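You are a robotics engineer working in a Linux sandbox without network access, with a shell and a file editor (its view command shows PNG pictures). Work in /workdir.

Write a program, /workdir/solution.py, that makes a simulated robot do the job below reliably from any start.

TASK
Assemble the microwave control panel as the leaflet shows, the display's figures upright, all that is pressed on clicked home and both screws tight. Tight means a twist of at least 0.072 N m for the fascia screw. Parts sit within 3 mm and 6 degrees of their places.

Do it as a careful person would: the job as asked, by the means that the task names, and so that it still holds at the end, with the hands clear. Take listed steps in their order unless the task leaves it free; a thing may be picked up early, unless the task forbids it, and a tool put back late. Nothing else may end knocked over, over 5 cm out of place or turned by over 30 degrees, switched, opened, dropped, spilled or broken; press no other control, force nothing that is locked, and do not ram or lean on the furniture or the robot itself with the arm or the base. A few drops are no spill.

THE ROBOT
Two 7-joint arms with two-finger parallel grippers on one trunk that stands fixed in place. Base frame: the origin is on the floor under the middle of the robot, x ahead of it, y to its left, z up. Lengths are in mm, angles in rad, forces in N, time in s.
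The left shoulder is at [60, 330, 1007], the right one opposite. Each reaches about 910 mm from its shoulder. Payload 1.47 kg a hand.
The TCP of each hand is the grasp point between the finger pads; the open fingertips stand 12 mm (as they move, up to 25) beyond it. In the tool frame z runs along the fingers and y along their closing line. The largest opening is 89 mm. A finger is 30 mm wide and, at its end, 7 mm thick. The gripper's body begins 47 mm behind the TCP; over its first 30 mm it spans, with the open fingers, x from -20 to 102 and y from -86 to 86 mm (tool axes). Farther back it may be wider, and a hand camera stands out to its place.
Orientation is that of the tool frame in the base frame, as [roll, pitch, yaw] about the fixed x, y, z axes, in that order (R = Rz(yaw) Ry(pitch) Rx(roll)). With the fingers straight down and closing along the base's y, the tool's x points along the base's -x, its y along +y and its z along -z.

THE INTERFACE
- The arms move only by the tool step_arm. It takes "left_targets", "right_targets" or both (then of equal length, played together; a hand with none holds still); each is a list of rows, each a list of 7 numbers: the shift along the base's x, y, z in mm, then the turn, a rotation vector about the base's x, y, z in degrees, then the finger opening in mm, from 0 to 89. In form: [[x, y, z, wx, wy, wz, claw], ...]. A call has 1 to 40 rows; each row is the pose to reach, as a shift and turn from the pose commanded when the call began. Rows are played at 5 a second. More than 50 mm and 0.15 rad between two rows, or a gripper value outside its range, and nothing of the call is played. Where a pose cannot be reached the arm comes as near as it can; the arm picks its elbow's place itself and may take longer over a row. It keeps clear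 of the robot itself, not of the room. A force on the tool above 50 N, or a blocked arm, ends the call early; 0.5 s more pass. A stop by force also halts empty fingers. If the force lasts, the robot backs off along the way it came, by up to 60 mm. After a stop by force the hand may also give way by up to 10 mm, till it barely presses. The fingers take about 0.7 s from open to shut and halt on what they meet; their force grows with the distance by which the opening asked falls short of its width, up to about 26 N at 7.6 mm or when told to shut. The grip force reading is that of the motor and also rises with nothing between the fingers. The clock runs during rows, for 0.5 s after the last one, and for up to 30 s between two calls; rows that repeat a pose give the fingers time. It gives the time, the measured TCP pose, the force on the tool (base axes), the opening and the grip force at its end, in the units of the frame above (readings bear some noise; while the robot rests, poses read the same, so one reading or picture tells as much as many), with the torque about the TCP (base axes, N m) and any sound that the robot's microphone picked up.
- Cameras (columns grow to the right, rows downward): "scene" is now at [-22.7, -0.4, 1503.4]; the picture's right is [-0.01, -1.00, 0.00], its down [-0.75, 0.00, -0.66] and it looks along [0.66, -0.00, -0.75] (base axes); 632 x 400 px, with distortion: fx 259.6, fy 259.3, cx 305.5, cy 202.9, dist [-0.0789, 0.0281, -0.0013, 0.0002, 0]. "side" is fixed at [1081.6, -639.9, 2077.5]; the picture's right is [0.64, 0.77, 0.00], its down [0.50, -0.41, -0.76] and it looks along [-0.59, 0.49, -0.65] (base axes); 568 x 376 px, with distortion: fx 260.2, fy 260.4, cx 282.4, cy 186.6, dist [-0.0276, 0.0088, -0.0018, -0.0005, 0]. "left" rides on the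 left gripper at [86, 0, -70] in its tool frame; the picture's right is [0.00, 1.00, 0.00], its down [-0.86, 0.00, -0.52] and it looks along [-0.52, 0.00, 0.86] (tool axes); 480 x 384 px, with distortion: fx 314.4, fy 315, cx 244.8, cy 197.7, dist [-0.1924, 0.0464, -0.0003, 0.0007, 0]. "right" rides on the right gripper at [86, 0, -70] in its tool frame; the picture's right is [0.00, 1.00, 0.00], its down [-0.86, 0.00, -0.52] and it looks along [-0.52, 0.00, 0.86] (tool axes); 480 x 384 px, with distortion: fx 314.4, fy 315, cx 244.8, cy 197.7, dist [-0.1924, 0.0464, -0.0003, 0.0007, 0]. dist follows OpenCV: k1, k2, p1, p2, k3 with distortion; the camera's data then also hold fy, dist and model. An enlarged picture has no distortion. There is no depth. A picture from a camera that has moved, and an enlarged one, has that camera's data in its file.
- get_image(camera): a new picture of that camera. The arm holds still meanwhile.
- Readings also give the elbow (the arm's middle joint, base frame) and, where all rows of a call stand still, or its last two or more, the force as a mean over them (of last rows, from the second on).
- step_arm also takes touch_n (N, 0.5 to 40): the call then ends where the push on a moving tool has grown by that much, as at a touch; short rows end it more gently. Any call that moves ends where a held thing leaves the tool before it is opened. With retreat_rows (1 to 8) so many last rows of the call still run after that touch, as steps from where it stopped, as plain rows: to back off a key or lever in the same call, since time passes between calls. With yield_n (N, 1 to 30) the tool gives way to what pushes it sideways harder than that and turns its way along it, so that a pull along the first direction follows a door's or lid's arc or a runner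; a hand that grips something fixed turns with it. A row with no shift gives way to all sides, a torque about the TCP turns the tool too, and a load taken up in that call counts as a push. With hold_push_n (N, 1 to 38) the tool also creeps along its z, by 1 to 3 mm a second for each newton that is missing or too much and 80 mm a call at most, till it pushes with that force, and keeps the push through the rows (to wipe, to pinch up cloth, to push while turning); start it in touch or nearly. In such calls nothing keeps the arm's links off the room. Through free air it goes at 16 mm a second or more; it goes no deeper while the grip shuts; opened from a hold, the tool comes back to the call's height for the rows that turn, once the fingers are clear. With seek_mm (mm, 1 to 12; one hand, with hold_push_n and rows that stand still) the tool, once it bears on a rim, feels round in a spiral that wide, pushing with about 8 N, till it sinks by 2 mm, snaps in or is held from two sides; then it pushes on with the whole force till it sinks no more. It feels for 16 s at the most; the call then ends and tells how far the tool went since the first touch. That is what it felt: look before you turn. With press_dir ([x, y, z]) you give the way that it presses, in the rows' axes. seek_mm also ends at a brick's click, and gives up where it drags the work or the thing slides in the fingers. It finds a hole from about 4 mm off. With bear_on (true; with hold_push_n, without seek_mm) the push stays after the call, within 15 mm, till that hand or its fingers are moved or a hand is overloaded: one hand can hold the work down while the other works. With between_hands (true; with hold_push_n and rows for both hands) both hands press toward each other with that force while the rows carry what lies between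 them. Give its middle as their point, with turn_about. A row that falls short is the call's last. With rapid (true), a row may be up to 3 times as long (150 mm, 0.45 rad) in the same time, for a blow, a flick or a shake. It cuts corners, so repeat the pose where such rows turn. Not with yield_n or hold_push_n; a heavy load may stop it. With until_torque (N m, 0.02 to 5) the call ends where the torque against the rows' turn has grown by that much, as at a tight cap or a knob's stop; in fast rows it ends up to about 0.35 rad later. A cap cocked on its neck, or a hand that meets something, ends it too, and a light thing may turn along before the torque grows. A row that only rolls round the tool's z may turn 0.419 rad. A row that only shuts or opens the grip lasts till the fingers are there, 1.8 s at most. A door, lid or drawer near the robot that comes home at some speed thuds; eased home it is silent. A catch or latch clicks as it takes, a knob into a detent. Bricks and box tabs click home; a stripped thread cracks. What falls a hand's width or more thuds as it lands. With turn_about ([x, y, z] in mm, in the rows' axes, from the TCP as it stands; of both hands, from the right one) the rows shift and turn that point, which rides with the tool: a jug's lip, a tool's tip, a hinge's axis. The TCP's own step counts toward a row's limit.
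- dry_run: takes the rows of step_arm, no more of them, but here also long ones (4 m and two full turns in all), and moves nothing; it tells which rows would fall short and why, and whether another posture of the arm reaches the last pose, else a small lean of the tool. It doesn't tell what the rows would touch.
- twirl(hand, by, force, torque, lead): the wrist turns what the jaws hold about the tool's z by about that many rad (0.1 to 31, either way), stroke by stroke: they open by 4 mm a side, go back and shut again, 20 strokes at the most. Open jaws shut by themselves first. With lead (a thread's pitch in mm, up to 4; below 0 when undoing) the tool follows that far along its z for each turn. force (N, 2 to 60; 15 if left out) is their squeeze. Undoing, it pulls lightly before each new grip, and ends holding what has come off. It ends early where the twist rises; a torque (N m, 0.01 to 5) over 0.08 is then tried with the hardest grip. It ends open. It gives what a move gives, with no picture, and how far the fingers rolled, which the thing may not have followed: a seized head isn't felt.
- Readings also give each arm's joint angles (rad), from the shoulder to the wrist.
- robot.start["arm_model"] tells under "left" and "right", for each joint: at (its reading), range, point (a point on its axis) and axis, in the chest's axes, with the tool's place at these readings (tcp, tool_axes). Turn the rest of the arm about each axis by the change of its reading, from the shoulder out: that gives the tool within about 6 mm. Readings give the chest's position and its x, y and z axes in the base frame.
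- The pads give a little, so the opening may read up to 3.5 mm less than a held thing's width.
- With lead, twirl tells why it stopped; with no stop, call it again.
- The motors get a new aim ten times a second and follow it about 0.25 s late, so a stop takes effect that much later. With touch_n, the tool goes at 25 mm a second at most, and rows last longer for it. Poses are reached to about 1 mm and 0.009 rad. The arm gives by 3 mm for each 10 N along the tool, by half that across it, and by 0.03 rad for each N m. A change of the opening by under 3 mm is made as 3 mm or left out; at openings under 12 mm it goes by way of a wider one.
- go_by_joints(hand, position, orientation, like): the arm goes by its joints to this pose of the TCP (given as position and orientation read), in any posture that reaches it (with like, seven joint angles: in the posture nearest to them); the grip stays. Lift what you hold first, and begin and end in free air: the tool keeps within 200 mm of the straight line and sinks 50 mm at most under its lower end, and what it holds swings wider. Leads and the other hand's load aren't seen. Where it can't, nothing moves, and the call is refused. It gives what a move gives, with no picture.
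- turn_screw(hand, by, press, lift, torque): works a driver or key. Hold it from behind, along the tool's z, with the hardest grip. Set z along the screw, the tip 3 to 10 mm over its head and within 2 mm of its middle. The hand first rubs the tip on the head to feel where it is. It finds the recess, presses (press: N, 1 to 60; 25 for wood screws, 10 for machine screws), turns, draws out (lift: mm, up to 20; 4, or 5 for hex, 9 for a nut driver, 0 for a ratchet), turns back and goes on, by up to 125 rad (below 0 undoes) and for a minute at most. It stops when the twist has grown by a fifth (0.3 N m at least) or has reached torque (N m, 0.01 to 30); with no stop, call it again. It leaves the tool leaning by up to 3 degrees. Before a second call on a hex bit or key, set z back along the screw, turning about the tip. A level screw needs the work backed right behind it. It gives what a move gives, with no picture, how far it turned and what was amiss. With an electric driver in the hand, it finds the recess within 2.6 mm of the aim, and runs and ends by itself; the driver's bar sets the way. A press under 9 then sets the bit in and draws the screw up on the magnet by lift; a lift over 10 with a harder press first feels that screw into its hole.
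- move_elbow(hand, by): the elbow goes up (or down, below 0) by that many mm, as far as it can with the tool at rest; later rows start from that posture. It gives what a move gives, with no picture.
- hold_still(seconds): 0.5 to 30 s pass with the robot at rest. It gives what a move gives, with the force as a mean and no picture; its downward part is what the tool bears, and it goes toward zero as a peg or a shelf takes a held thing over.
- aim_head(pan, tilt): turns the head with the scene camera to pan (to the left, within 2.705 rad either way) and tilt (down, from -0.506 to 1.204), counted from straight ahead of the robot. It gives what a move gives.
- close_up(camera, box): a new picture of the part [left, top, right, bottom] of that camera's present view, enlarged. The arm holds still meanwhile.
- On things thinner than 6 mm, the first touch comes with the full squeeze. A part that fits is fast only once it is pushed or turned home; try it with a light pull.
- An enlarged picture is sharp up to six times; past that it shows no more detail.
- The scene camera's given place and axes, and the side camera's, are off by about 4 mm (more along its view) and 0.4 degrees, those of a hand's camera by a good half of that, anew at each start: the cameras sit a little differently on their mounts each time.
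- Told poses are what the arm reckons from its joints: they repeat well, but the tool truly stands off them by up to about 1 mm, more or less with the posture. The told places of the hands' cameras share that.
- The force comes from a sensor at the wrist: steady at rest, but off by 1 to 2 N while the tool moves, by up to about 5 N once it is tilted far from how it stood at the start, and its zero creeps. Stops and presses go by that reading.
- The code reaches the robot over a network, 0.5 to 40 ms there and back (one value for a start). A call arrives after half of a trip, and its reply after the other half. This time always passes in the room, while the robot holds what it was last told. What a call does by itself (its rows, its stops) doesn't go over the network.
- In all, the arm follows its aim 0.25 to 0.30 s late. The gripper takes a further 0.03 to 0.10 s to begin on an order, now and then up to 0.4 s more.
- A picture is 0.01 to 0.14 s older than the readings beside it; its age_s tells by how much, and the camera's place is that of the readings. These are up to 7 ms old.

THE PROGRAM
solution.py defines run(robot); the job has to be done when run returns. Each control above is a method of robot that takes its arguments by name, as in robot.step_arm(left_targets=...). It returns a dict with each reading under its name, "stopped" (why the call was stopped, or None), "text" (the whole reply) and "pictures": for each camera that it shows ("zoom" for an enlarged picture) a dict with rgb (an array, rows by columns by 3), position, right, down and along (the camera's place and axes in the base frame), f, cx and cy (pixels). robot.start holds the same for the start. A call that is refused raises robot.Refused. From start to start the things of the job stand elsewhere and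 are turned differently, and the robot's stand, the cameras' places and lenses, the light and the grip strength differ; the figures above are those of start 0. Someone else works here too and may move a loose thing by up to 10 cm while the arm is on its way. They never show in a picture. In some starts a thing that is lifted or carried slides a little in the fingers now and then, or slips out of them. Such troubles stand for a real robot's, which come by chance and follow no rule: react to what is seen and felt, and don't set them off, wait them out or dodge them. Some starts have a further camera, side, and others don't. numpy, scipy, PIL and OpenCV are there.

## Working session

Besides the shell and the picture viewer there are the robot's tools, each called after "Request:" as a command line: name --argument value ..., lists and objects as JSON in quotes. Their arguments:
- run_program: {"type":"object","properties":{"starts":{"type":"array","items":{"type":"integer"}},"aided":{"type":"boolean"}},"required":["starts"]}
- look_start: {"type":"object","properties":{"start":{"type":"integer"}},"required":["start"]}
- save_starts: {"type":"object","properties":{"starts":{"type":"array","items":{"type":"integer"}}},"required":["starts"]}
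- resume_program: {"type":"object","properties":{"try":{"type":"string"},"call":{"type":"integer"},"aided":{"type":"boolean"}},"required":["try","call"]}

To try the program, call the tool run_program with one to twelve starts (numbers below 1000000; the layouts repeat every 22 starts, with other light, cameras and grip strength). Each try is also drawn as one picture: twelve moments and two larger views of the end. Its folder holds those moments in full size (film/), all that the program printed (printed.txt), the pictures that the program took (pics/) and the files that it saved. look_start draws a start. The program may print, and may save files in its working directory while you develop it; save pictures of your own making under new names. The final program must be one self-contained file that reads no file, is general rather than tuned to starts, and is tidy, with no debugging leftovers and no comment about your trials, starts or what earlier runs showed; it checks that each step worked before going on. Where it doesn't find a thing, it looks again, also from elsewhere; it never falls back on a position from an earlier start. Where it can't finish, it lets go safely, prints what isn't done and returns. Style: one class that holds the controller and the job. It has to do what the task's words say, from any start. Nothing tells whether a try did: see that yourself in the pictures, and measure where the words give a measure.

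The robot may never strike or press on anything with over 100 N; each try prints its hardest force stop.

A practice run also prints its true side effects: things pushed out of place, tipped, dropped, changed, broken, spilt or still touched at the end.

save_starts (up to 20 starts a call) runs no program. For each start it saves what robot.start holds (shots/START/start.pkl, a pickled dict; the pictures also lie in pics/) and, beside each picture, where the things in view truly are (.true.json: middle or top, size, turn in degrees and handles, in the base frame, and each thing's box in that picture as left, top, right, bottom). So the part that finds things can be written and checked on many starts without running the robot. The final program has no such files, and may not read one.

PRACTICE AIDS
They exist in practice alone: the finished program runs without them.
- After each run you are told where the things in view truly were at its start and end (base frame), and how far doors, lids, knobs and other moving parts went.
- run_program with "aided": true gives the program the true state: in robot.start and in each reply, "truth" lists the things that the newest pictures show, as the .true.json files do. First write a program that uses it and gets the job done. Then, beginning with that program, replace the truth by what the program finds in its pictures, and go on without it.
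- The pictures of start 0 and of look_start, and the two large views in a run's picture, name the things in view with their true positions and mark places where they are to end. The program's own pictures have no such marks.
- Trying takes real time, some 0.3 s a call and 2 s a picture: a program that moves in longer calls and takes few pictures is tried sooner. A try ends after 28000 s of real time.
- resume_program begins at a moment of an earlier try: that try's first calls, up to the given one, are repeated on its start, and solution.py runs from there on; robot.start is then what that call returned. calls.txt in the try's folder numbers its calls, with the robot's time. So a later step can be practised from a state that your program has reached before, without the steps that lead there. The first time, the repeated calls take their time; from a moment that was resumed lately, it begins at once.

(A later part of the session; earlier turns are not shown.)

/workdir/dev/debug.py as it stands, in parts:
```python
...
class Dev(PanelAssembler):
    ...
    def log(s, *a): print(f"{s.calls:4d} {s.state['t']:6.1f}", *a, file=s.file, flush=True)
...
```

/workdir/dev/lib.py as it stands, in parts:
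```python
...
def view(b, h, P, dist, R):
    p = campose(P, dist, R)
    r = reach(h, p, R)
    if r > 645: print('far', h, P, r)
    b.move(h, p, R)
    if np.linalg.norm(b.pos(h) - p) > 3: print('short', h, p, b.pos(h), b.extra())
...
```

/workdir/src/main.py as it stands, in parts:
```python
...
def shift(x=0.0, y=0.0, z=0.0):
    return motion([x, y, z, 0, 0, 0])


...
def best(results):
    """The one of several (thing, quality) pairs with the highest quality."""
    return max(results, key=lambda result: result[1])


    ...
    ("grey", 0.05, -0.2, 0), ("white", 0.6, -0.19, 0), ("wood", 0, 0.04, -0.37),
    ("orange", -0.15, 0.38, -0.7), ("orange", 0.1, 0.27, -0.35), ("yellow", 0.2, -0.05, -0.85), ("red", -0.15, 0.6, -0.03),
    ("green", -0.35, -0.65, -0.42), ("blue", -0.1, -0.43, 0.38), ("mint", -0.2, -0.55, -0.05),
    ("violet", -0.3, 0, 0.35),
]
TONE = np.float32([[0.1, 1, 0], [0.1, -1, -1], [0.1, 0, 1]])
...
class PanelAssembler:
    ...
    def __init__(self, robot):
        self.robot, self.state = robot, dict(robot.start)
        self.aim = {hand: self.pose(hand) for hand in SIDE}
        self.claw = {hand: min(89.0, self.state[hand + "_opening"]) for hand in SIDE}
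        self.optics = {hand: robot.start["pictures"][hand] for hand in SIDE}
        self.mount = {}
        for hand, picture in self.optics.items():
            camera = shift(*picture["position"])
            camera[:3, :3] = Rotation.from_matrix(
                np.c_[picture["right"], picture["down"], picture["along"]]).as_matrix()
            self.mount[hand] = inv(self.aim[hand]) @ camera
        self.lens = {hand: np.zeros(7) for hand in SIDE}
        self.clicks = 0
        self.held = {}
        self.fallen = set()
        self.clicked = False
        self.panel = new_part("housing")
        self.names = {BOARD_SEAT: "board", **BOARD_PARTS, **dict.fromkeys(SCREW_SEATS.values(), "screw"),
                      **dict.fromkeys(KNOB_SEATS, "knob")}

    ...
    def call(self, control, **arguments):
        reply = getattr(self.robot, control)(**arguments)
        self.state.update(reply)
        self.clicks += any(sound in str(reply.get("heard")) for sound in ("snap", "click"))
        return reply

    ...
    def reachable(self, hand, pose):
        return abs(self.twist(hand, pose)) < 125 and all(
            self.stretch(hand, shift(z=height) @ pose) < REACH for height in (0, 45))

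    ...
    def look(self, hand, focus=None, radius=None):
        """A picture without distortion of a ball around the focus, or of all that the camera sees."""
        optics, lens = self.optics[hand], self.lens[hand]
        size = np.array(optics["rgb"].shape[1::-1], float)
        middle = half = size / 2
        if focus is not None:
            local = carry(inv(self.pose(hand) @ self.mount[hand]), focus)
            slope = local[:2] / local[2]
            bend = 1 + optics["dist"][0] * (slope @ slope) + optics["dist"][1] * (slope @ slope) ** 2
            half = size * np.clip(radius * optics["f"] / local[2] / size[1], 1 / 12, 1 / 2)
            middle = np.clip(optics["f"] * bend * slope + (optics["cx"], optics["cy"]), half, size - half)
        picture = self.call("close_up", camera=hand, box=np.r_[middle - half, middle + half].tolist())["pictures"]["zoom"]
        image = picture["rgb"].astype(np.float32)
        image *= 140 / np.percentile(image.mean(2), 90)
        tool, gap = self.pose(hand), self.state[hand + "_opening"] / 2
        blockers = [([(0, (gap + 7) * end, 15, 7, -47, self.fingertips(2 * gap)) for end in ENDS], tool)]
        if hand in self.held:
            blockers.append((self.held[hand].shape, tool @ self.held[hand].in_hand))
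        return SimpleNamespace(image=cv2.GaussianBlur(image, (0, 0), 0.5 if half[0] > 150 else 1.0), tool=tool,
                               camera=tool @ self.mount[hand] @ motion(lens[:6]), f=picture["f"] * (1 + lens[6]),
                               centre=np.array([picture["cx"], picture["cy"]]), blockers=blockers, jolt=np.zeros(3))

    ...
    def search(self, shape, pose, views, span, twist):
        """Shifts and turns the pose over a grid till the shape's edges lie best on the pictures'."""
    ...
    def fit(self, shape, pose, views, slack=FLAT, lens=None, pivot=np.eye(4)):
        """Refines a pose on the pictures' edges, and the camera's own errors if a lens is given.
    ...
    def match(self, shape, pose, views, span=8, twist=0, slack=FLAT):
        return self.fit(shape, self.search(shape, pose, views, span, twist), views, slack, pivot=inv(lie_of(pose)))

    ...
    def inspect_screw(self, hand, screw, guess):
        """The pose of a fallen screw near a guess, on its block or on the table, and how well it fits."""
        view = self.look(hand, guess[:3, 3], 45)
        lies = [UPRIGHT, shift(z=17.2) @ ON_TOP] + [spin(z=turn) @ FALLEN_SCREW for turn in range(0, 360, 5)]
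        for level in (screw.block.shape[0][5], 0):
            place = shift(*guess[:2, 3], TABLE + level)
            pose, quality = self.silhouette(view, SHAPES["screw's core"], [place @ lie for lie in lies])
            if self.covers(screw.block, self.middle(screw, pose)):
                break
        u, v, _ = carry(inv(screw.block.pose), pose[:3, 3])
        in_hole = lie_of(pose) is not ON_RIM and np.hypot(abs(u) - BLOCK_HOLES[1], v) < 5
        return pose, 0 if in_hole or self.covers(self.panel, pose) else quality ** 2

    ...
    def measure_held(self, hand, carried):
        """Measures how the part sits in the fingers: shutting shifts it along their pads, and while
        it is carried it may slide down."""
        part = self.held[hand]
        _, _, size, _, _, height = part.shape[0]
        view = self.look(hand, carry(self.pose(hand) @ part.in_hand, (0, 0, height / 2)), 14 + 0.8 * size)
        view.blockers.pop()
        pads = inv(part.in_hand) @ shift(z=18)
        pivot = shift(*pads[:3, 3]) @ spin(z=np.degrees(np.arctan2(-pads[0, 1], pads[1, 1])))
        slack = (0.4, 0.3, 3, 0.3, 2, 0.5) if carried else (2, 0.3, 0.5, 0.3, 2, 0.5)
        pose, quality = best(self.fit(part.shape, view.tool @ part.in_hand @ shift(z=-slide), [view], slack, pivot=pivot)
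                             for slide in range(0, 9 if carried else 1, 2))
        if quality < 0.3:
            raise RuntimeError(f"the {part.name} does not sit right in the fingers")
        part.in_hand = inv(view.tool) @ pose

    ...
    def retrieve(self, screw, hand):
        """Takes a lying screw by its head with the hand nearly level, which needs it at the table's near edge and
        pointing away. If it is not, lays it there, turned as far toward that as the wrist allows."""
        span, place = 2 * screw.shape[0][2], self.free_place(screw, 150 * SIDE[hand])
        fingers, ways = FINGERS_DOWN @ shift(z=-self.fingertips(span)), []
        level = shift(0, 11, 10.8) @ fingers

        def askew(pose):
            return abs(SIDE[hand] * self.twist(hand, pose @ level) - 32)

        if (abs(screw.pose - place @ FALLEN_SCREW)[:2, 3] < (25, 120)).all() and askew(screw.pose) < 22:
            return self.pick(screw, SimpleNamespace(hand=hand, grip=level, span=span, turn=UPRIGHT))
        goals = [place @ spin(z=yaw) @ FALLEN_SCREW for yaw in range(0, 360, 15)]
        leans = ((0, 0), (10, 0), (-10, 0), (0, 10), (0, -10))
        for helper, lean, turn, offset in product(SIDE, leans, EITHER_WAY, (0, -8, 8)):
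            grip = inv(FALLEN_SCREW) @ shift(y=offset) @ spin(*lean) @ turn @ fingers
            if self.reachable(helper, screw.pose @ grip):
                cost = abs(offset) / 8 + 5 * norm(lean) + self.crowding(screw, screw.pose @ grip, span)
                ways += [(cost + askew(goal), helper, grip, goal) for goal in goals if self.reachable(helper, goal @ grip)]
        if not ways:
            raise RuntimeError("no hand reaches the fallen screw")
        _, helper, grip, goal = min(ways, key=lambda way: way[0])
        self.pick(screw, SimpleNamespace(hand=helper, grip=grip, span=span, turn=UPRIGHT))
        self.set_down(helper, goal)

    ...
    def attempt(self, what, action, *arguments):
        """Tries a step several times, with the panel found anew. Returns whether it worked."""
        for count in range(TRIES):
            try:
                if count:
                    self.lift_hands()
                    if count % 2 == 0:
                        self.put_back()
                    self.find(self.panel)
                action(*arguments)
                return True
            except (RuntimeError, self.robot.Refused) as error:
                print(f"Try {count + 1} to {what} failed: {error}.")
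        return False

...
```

```bash
cd /workdir; for s in 158 180; do sed -n '/STEP 11/,/CHECKPOINT/p' runs/069_start$s/log.txt | grep -v "haul\|close_in" | cut -c1-175 | head -32; done
```

```text
  60   84.6 STEP 11 fit the fascia
  67   88.5     m019 inspect_long q=0.78 [829.6 46.1 740.8]@-89.5 d [-4.4 0.1 0.8 0.0 0.0 0.5]
  67   88.5     m020 inspect_long q=0.54 [829.7 45.7 740.7]@90.5 d [-4.3 -0.3 0.7 0.0 0.0 0.5]
  67   88.5     m021 inspect_long q=0.78 [829.6 46.1 740.8]@-89.5 d [-0.0 0.0 0.0 0.0 0.0 -0.0]
  67   88.5     m022 inspect_long q=0.54 [829.7 45.7 740.7]@90.5 d [0.1 -0.4 -0.2 0.0 0.0 -0.0]
  67   88.5   find fascia [829.6 46.1 740.0]@-89.5 TRUE panel fascia [830.0 46.0 755.0]@-89.0 tilt 0 z [740.0, 769.0]
  68   92.1   grip 0.0 22.0
  72   98.1     m023 locate q=0.77 [597.7 49.8 740.1]@-85.7 d [-0.3 0.3 -0.5 0.0 0.0 -0.2]
  72   98.1     m024 locate q=0.76 [597.7 49.8 740.0]@-85.7 d [-0.3 0.3 1.9 0.0 0.0 -0.2]
  72   98.1     m025 locate q=0.77 [597.7 49.8 740.3]@-85.7 d [-0.3 0.3 -2.9 0.0 0.0 -0.2]
  77  104.4     m026 locate q=0.55 [830.6 45.9 741.2]@-89.3 d [1.0 -0.2 1.2 0.0 0.0 0.2]
  77  104.4     m027 locate q=0.55 [830.6 45.9 741.2]@-89.3 d [1.0 -0.2 3.7 0.0 0.0 0.2]
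  77  104.4     m028 locate q=0.55 [830.6 45.9 741.3]@-89.3 d [0.9 -0.2 -1.2 0.0 0.0 0.2]
  78  107.3   approach_end left tilt 25 rest [830.6 45.9 741.2]@-89.3 seat [597.7 49.8 752.3]@-85.7
  79  108.9   grip 0.0 22.7
  83  113.5     m029 locate q=0.77 [599.1 49.0 740.9]@-85.5 d [1.4 -0.9 0.6 0.0 0.0 0.1]
  83  113.5     m030 locate q=0.77 [599.1 49.0 740.8]@-85.5 d [1.4 -0.9 3.0 0.0 0.0 0.2]
  83  113.5     m031 locate q=0.78 [599.2 48.9 741.0]@-85.6 d [1.4 -0.9 -1.8 0.0 0.0 0.1]
  88  119.7     m032 locate q=0.24 [835.2 50.1 741.6]@-89.6 d [5.6 4.0 1.6 0.0 0.0 -0.1]
  88  119.7     m033 locate q=0.25 [834.9 50.7 741.1]@-89.5 d [5.3 4.6 3.6 0.0 0.0 -0.0]
  88  119.7     m034 locate q=0.26 [835.2 50.0 741.7]@-89.6 d [5.6 3.9 -0.8 0.0 0.0 -0.1]
  88  119.7   FAIL approach_end RuntimeError('it is not where it was seen')
  97  130.0     m035 inspect_long q=0.76 [597.9 49.4 740.1]@-85.5 d [-0.1 -0.6 0.1 0.0 0.0 -0.1]
  97  130.0     m036 inspect_long q=0.54 [597.9 49.3 740.2]@94.6 d [-0.1 -0.7 0.2 0.0 0.0 -0.0]
  97  130.0     m037 inspect_long q=0.76 [597.9 49.4 740.1]@-85.5 d [-0.0 -0.0 -0.0 0.0 0.0 -0.0]
  97  130.0     m038 inspect_long q=0.54 [597.9 49.2 740.1]@94.6 d [0.0 -0.2 -0.0 0.0 0.0 0.0]
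  97  130.0   find housing [597.9 49.4 740.0]@-85.5 TRUE panel housing [598.0 49.0 759.0]@-85.0 tilt 0 z [740.0, 779.0]
 101  130.0     m039 inspect_long q=0.81 [834.9 -28.4 740.9]@-89.5 d [-5.1 3.6 0.9 0.0 0.0 0.5]
 101  130.0     m040 inspect_long q=0.59 [834.9 -28.8 740.9]@90.5 d [-5.1 3.2 0.9 0.0 0.0 0.5]
 101  130.0     m041 inspect_long q=0.81 [834.9 -28.4 740.9]@-89.5 d [-0.0 0.0 0.0 0.0 0.0 0.0]
 101  130.0     m042 inspect_long q=0.59 [834.9 -28.8 740.9]@90.5 d [-0.0 -0.4 -0.1 0.0 0.0 -0.0]
 101  130.0   find fascia [834.9 -28.4 740.0]@-89.5 TRUE panel fascia [835.0 -29.0 755.0]@-90.0 tilt 0 z [740.0, 769.0]
  60   84.4 STEP 11 fit the fascia
  67   88.6     m019 inspect_long q=0.74 [829.6 45.5 741.2]@-89.3 d [-4.4 -2.5 1.2 0.0 0.0 0.7]
  67   88.6     m020 inspect_long q=0.54 [829.6 45.1 741.1]@90.7 d [-4.4 -2.9 1.1 0.0 0.0 0.7]
  67   88.6     m021 inspect_long q=0.74 [829.6 45.5 741.2]@-89.3 d [-0.0 0.0 0.0 0.0 0.0 -0.0]
  67   88.6     m022 inspect_long q=0.54 [829.6 45.1 741.1]@90.7 d [-0.0 -0.4 -0.1 0.0 0.0 -0.0]
  67   88.6   find fascia [829.6 45.5 740.0]@-89.3 TRUE panel fascia [830.0 46.0 755.0]@-89.0 tilt 0 z [740.0, 769.0]
  68   92.1   grip 0.0 22.9
  72   98.2     m023 locate q=0.79 [597.9 49.6 740.5]@-85.4 d [-0.3 0.1 0.1 0.0 0.0 0.0]
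  72   98.2     m024 locate q=0.78 [597.8 49.6 740.4]@-85.4 d [-0.4 0.1 2.5 0.0 0.0 0.0]
  72   98.2     m025 locate q=0.79 [597.8 49.6 740.6]@-85.4 d [-0.3 0.1 -2.4 0.0 0.0 0.0]
  77  104.8     m026 locate q=0.43 [829.8 45.7 741.2]@-89.4 d [0.2 0.3 1.2 0.0 0.0 -0.1]
  77  104.8     m027 locate q=0.41 [830.0 45.8 740.8]@-89.4 d [0.4 0.3 3.3 0.0 0.0 -0.0]
  77  104.8     m028 locate q=0.43 [829.8 45.7 741.4]@-89.4 d [0.2 0.2 -1.1 0.0 0.0 -0.1]
  78  107.8   approach_end left tilt 25 rest [829.8 45.7 741.2]@-89.4 seat [597.9 49.6 752.5]@-85.4
  79  109.4   grip 0.0 20.1
  83  114.1     m029 locate q=0.81 [597.7 49.1 740.1]@-85.6 d [-0.2 -0.6 -0.4 0.0 0.0 -0.2]
  83  114.1     m030 locate q=0.81 [597.6 49.1 740.1]@-85.6 d [-0.2 -0.6 2.1 0.0 0.0 -0.2]
  83  114.1     m031 locate q=0.82 [597.7 49.1 740.2]@-85.6 d [-0.1 -0.6 -2.8 0.0 0.0 -0.2]
  88  120.4     m032 locate q=0.06 [825.2 46.9 741.3]@-90.0 d [-4.4 1.4 1.3 0.0 0.0 -0.7]
  88  120.4     m033 locate q=0.05 [823.5 39.3 737.5]@-89.4 d [-6.1 -6.1 0.0 0.0 0.0 -0.1]
  88  120.4     m034 locate q=0.10 [826.9 49.5 741.8]@-90.8 d [-2.7 4.0 -0.7 0.0 0.0 -1.5]
  88  120.4   FAIL approach_end RuntimeError('it is not where it was seen')
  97  130.9     m035 inspect_long q=0.75 [597.5 49.9 740.1]@-85.3 d [-0.5 -0.1 0.1 0.0 0.0 0.1]
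  97  130.9     m036 inspect_long q=0.56 [597.6 49.7 739.9]@94.7 d [-0.4 -0.3 -0.1 0.0 0.0 0.1]
  97  130.9     m037 inspect_long q=0.75 [597.5 49.9 740.1]@-85.3 d [0.0 -0.0 -0.0 0.0 0.0 0.0]
  97  130.9     m038 inspect_long q=0.56 [597.6 49.7 739.9]@94.7 d [0.0 -0.2 -0.2 0.0 0.0 0.0]
  97  130.9   find housing [597.5 49.9 740.0]@-85.3 TRUE panel housing [598.0 49.0 759.0]@-85.0 tilt 0 z [740.0, 779.0]
 101  130.9     m039 inspect_long q=0.75 [797.4 -21.0 740.9]@-88.7 d [-4.6 -1.0 0.9 0.0 0.0 1.3]
 101  130.9     m040 inspect_long q=0.54 [797.3 -21.4 740.9]@91.3 d [-4.7 -1.4 0.9 0.0 0.0 1.3]
 101  130.9     m041 inspect_long q=0.75 [797.4 -21.0 740.9]@-88.7 d [-0.0 0.0 0.0 0.0 0.0 -0.0]
 101  130.9     m042 inspect_long q=0.54 [797.3 -21.4 740.9]@91.3 d [-0.0 -0.4 0.0 0.0 0.0 0.0]
 101  130.9   find fascia [797.4 -21.0 740.0]@-88.7 TRUE panel fascia [798.0 -22.0 755.0]@-89.0 tilt 0 z [740.0, 769.0]
```

```bash
cd /workdir; cat > dev/qs.py <<'EOF'
import re,glob,sys,collections,numpy as np
D=collections.defaultdict(list)
for f in sorted(sum((glob.glob(f'runs/{p}*/log.txt') for p in sys.argv[1:]),[])):
    step='';grp=[];last=None;nloc=0
    L=open(f).read().splitlines()+['0 0 END']
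    def flush():
        global grp,nloc
        if grp:
            who=grp[0][0]; key=re.sub(r'\d| (left|right)','',step)+' / '+who
            if who=='locate': nloc+=1; key+=str(min(nloc,4)) 
            if who=='measure_held': key+=' c' if grp[0][3] else ' p'
            if who=='align_fascia':
                for i,g in enumerate(grp): D[key+str(i%2)].append((g[1],f[5:-8],g[2]))
            else:
                b=max(grp,key=lambda g:g[1]); D[key].append((b[1],f[5:-8],b[2]))
        grp=[]
    for l in L:
        m=re.match(r'\s*(\d+)\s+\S+\s+m(\d+) (\w+) q=([\d.]+)',l)
        if m:
            k=(m[1],m[3])
            if k!=last: flush()
            last=k; grp.append((m[3],float(m[4]),m[2],l.count(',')>1))
        else:
            flush(); last=None
            s=re.search(r'STEP \d+ (.*)',l)
            if s: step=s[1]; nloc=0
for k,v in D.items():
    v.sort(); q=np.array([x[0] for x in v])
    if len(v)>5 and 'inspect' not in k: print(f'{k:42s} n{len(v):3d} med {np.median(q):.2f} low',' '.join(f'{a:.2f}({b[:3]}/{b[9:]}:{c})' for a,b,c in v[:4]))
EOF
python3 dev/qs.py 059 062 067 068 069
```

```text
find the housing / find                    n 11 med 0.85 low 0.56(059/72:001) 0.67(059/74:003) 0.78(059/76:001) 0.81(059/71:003)
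find the housing / calibrate               n 80 med 0.92 low 0.87(067/161:005) 0.87(068/161:006) 0.87(069/161:006) 0.88(059/74:005)
lay the board in / find                    n 15 med 0.76 low 0.70(059/76:009) 0.72(059/67:007) 0.73(059/70:009) 0.73(059/76:017)
lay the board in / locate1                 n 40 med 0.65 low 0.59(059/76:011) 0.61(059/66:011) 0.61(059/70:011) 0.61(062/67:011)
lay the board in / measure_held p          n 42 med 0.67 low 0.63(067/163:014) 0.64(067/155:014) 0.65(059/70:012) 0.65(059/76:022)
lay the board in / locate2                 n 40 med 0.72 low 0.50(067/154:015) 0.55(067/163:017) 0.59(067/162:017) 0.61(059/66:013)
lay the board in / measure_held c          n 41 med 0.68 low 0.45(067/159:026) 0.60(068/76:018) 0.61(059/76:024) 0.63(067/163:018)
set a display on / find                    n 11 med 0.91 low 0.67(059/66:015) 0.68(059/73:015) 0.79(059/70:015) 0.86(059/67:015)
set a display on / locate1                 n 14 med 0.99 low 0.93(059/66:016) 0.98(059/70:016) 0.98(059/74:026) 0.99(059/67:016)
set a display on / measure_held p          n 14 med 0.96 low 0.96(059/66:017) 0.96(059/67:017) 0.96(059/69:017) 0.96(059/70:017)
set a display on / locate2                 n 14 med 0.79 low 0.66(059/75:018) 0.72(059/73:018) 0.76(059/68:018) 0.78(059/71:018)
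set a display on / measure_held c          n 14 med 0.96 low 0.93(059/72:019) 0.93(059/76:029) 0.94(059/68:019) 0.95(059/66:019)
set a display on / insert                  n 14 med 0.75 low 0.65(059/68:020) 0.66(059/74:030) 0.67(059/70:020) 0.71(059/76:030)
set a buzzer on / find                     n 13 med 0.95 low 0.73(059/76:034) 0.88(059/71:021) 0.92(059/76:031) 0.93(059/66:021)
set a buzzer on / locate1                  n 14 med 0.96 low 0.94(059/66:022) 0.96(059/70:022) 0.96(059/71:022) 0.96(059/72:022)
set a buzzer on / measure_held p           n 15 med 0.93 low 0.88(059/68:023) 0.91(059/67:023) 0.92(059/66:023) 0.92(059/71:023)
set a buzzer on / locate2                  n 14 med 0.69 low 0.58(059/69:024) 0.61(059/70:024) 0.62(059/72:024) 0.65(059/66:024)
set a buzzer on / measure_held c           n 14 med 0.94 low 0.91(059/69:025) 0.91(059/75:025) 0.92(062/76:038) 0.94(059/66:025)
set a buzzer on / insert                   n 14 med 0.64 low 0.59(059/76:043) 0.60(059/69:026) 0.60(059/70:026) 0.62(059/68:026)
set a relay on / find                      n 26 med 0.96 low 0.71(059/76:054) 0.79(059/73:037) 0.89(059/76:044) 0.90(059/76:058)
set a relay on / locate1                   n 28 med 0.98 low 0.44(059/73:036) 0.95(059/69:035) 0.95(059/70:036) 0.95(059/71:029)
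set a relay on / measure_held p            n 29 med 0.95 low 0.94(059/67:029) 0.94(059/72:037) 0.95(059/66:029) 0.95(059/66:036)
set a relay on / locate2                   n 28 med 0.79 low 0.73(062/76:063) 0.75(059/69:037) 0.75(059/70:038) 0.76(062/98:046)
set a relay on / measure_held c            n 28 med 0.95 low 0.94(059/67:031) 0.94(059/72:039) 0.94(062/98:063) 0.95(059/66:031)
set a relay on / insert                    n 28 med 0.65 low 0.47(059/72:033) 0.58(059/74:043) 0.58(059/76:063) 0.59(062/76:067)
click a relay home / locate1               n 27 med 0.77 low 0.72(059/76:064) 0.73(062/76:054) 0.73(062/76:068) 0.74(059/69:040)
fit the fascia / find                      n 11 med 0.77 low 0.68(059/67:041) 0.75(059/69:041) 0.75(059/76:065) 0.77(059/66:041)
fit the fascia / locate1                   n 32 med 0.81 low 0.59(067/154:023) 0.67(067/158:023) 0.72(067/155:024) 0.72(069/164:025)
fit the fascia / locate2                   n 32 med 0.89 low 0.43(069/180:026) 0.55(069/158:026) 0.74(067/154:027) 0.76(069/156:026)
fit the fascia / locate3                   n 32 med 0.77 low 0.51(059/66:047) 0.61(059/73:054) 0.71(067/154:029) 0.72(059/75:048)
fit the fascia / locate4                   n 40 med 0.78 low 0.10(069/180:034) 0.26(069/158:034) 0.58(069/158:054) 0.61(059/74:058)
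fit the fascia / align_fascia0             n 76 med 0.91 low 0.60(069/156:045) 0.63(069/156:049) 0.66(067/154:035) 0.67(067/161:035)
fit the fascia / align_fascia1             n 76 med 0.58 low 0.36(067/161:038) 0.41(069/161:038) 0.43(059/66:052) 0.44(059/73:059)
set the screw in / find                    n 25 med 0.93 low 0.68(059/73:068) 0.69(059/73:060) 0.70(059/71:066) 0.70(059/74:071)
set the screw in / find_screw              n 95 med 0.47 low 0.06(067/156:095) 0.07(067/156:088) 0.08(067/156:074) 0.09(067/158:088)
set the screw in / locate1                 n 62 med 0.92 low 0.60(059/71:057) 0.66(067/158:070) 0.73(067/155:083) 0.77(067/162:044)
set the screw in / measure_held p          n 92 med 0.75 low 0.47(067/156:072) 0.52(067/159:053) 0.56(067/157:045) 0.59(059/68:057)
set the screw in / locate2                 n 61 med 0.80 low 0.38(069/161:053) 0.44(067/156:069) 0.64(069/184:077) 0.66(067/158:080)
set the screw in / measure_held c          n 57 med 0.91 low 0.70(067/163:079) 0.71(059/71:084) 0.74(059/72:060) 0.80(069/158:083)
set the screw in / insert                  n 57 med 0.64 low 0.50(059/74:078) 0.50(067/163:050) 0.52(067/162:097) 0.53(067/162:071)
tighten the screw / locate1                n 40 med 0.73 low 0.59(067/159:091) 0.62(059/76:094) 0.62(067/163:086) 0.64(059/72:071)
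read the buttons' colours / read_legend    n 14 med 0.72 low 0.68(059/70:072) 0.69(059/67:071) 0.69(059/76:095) 0.70(059/69:071)
set button  on / find                      n 57 med 0.85 low 0.61(059/66:090) 0.62(059/73:098) 0.63(059/67:087) 0.66(059/74:102)
set button  on / locate1                   n 68 med 0.94 low 0.74(059/70:098) 0.78(059/69:073) 0.79(059/72:074) 0.82(059/71:090)
set button  on / measure_held p            n 69 med 0.93 low 0.89(059/71:117) 0.90(059/73:100) 0.90(059/74:104) 0.90(059/76:098)
set button  on / locate2                   n 68 med 0.78 low 0.52(059/66:075) 0.52(059/76:099) 0.54(059/72:076) 0.57(062/76:130)
set button  on / measure_held c            n 68 med 0.88 low 0.80(062/98:175) 0.84(059/72:102) 0.84(059/74:112) 0.84(062/98:128)
set button  on / insert                    n 68 med 0.74 low 0.44(059/71:101) 0.55(059/72:084) 0.57(059/67:083) 0.58(059/73:090)
set knob  on / find                        n 22 med 0.86 low 0.75(059/73:117) 0.79(059/73:110) 0.80(059/66:102) 0.80(059/70:103)
set knob  on / locate1                     n 26 med 0.90 low 0.53(059/68:110) 0.84(059/66:110) 0.86(059/69:103) 0.86(059/75:111)
set knob  on / measure_held p              n 26 med 0.90 low 0.75(059/72:114) 0.79(059/66:104) 0.80(059/72:107) 0.85(059/66:111)
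set knob  on / locate2                     n 26 med 0.73 low 0.61(059/66:112) 0.62(059/76:136) 0.65(062/76:198) 0.66(059/73:120)
set knob  on / measure_held c              n 26 med 0.94 low 0.85(059/74:119) 0.87(059/70:107) 0.89(059/69:106) 0.90(059/72:109)
set knob  on / insert                      n 26 med 0.67 low 0.51(062/76:201) 0.54(059/76:138) 0.59(059/66:114) 0.59(062/67:201)
click knob  home / locate1                 n 26 med 0.75 low 0.64(062/76:189) 0.66(062/67:188) 0.67(059/66:115) 0.67(059/75:116)
click button  home / locate1               n 10 med 0.75 low 0.51(059/72:085) 0.69(059/72:104) 0.70(059/74:114) 0.72(059/67:097)
click a buzzer home / locate1              n  8 med 0.73 low 0.68(059/72:027) 0.71(059/70:027) 0.71(059/71:027) 0.72(059/75:027)
set the screw in / locate3                 n 22 med 0.85 low 0.34(069/161:059) 0.67(067/158:090) 0.71(067/154:081) 0.73(067/155:103)
set the screw in / locate4                 n 23 med 0.74 low 0.36(069/161:077) 0.41(069/161:067) 0.62(067/155:067) 0.63(067/158:111)
```

```bash
cd /workdir; sed -i 's/np.hypot(abs(u) - BLOCK_HOLES\[1\], v) < 5/np.hypot(abs(u) - BLOCK_HOLES[1], v) < 7/' src/main.py; awk 'length>120{print FILENAME": "FNR": "length}' src/main.py; python3 -m pyflakes src/main.py 2>/dev/null; grep -n "#" src/main.py | head -30; wc -l src/main.py; sed -n '/def find(self/,/def inspect_long/p' src/main.py
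```

```text
src/main.py: 102: 123
src/main.py: 354: 122
src/main.py: 840: 121
src/main.py: 907: 123
64:# A shape lists blocks as (u, v, half length, half width, bottom, top). A block without a width is
65:# round, and one without a height is a mark or a hole in a surface.
98:# Colours as (brightness, red over green, blue over green): logarithms, relative to the table's.
136:# Where the parts belong, in the housing's frame.
193:    # Moving
341:    # Seeing
601:    # Finding
727:    # Planning a grip
806:    # Handling a part with one hand
937:    # Handling the fascia between both hands
1005:    # The steps
1202 src/main.py
    def find(self, part):
        """Looks for a part from one lookout after another, and maps the free room around it."""
        inspect = self.inspect_long if part.shape[0][2] > 100 else self.inspect_small
        inspect, count = (self.inspect_screw, 8) if part.name == "screw" else (inspect, 3)
        for hand, x, y in sorted(LOOKOUTS[:3], key=lambda spot: abs(spot[2] - 300 * part.side)) + LOOKOUTS[3:]:
            self.travel(hand, self.facing(hand, np.array([x, y, TABLE]), 480, LOOKING_DOWN))
            if hand not in self.held:
                self.grip(hand, 89)
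            overview = self.look(hand)
            guesses = self.candidates(overview, part.shape, part.colours, 2 * count)
            guesses = [guess for guess in guesses if part is self.panel or not self.covers(self.panel, guess)]
            for guess in part.hints + guesses[:count]:
                pose, quality = inspect(hand, part, shift(z=part.stands) @ guess)
                if quality > 0.45:
                    part.pose, part.room = pose, self.room(overview, part.shape, self.middle(part, pose))
                    return part
        raise RuntimeError(f"the {part.name} is nowhere to be seen")

    def inspect_long(self, hand, part, guess):
```

```bash
cd /workdir; python3 - <<'EOF'
s=open('src/main.py').read()
def rep(a,b,n=1):
    global s
    assert s.count(a)==n,(s.count(a),a)
    s=s.replace(a,b)
rep('''    ("orange", -0.15, 0.38, -0.7), ("orange", 0.1, 0.27, -0.35), ("yellow", 0.2, -0.05, -0.85), ("red", -0.15, 0.6, -0.03),
    ("green", -0.35, -0.65, -0.42), ("blue", -0.1, -0.43, 0.38), ("mint", -0.2, -0.55, -0.05),
    ("violet", -0.3, 0, 0.35),
''','''    ("orange", -0.15, 0.38, -0.7), ("orange", 0.1, 0.27, -0.35), ("yellow", 0.2, -0.05, -0.85),
    ("red", -0.15, 0.6, -0.03), ("green", -0.35, -0.65, -0.42), ("blue", -0.1, -0.43, 0.38),
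    ("mint", -0.2, -0.55, -0.05), ("violet", -0.3, 0, 0.35),
''')
rep('''        picture = self.call("close_up", camera=hand, box=np.r_[middle - half, middle + half].tolist())["pictures"]["zoom"]
''','''        box = np.r_[middle - half, middle + half].tolist()
        picture = self.call("close_up", camera=hand, box=box)["pictures"]["zoom"]
''')
rep('''        pose, quality = best(self.fit(part.shape, view.tool @ part.in_hand @ shift(z=-slide), [view], slack, pivot=pivot)
                             for slide in range(0, 9 if carried else 1, 2))
''','''        guesses = [view.tool @ part.in_hand @ shift(z=-slide) for slide in range(0, 9 if carried else 1, 2)]
        pose, quality = best(self.fit(part.shape, guess, [view], slack, pivot=pivot) for guess in guesses)
''')
rep('''                ways += [(cost + askew(goal), helper, grip, goal) for goal in goals if self.reachable(helper, goal @ grip)]
''','''                ways += [(cost + askew(goal), helper, grip, goal)
                         for goal in goals if self.reachable(helper, goal @ grip)]
''')
rep('''except (RuntimeError, self.robot.Refused) as error:''','''except self.troubles as error:''',2)
rep('''        self.robot, self.state = robot, dict(robot.start)
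''','''        self.robot, self.state = robot, dict(robot.start)
        self.troubles = (RuntimeError, ValueError, cv2.error, robot.Refused)
''')
open('src/main.py','w').write(s)
EOF
awk 'length>120{print FILENAME": "FNR": "length}' src/main.py; python3 -c "import ast;ast.parse(open('src/main.py').read())"; cp src/main.py src/main_v8.py; cp src/main.py solution.py
```

```text
(no output)
```

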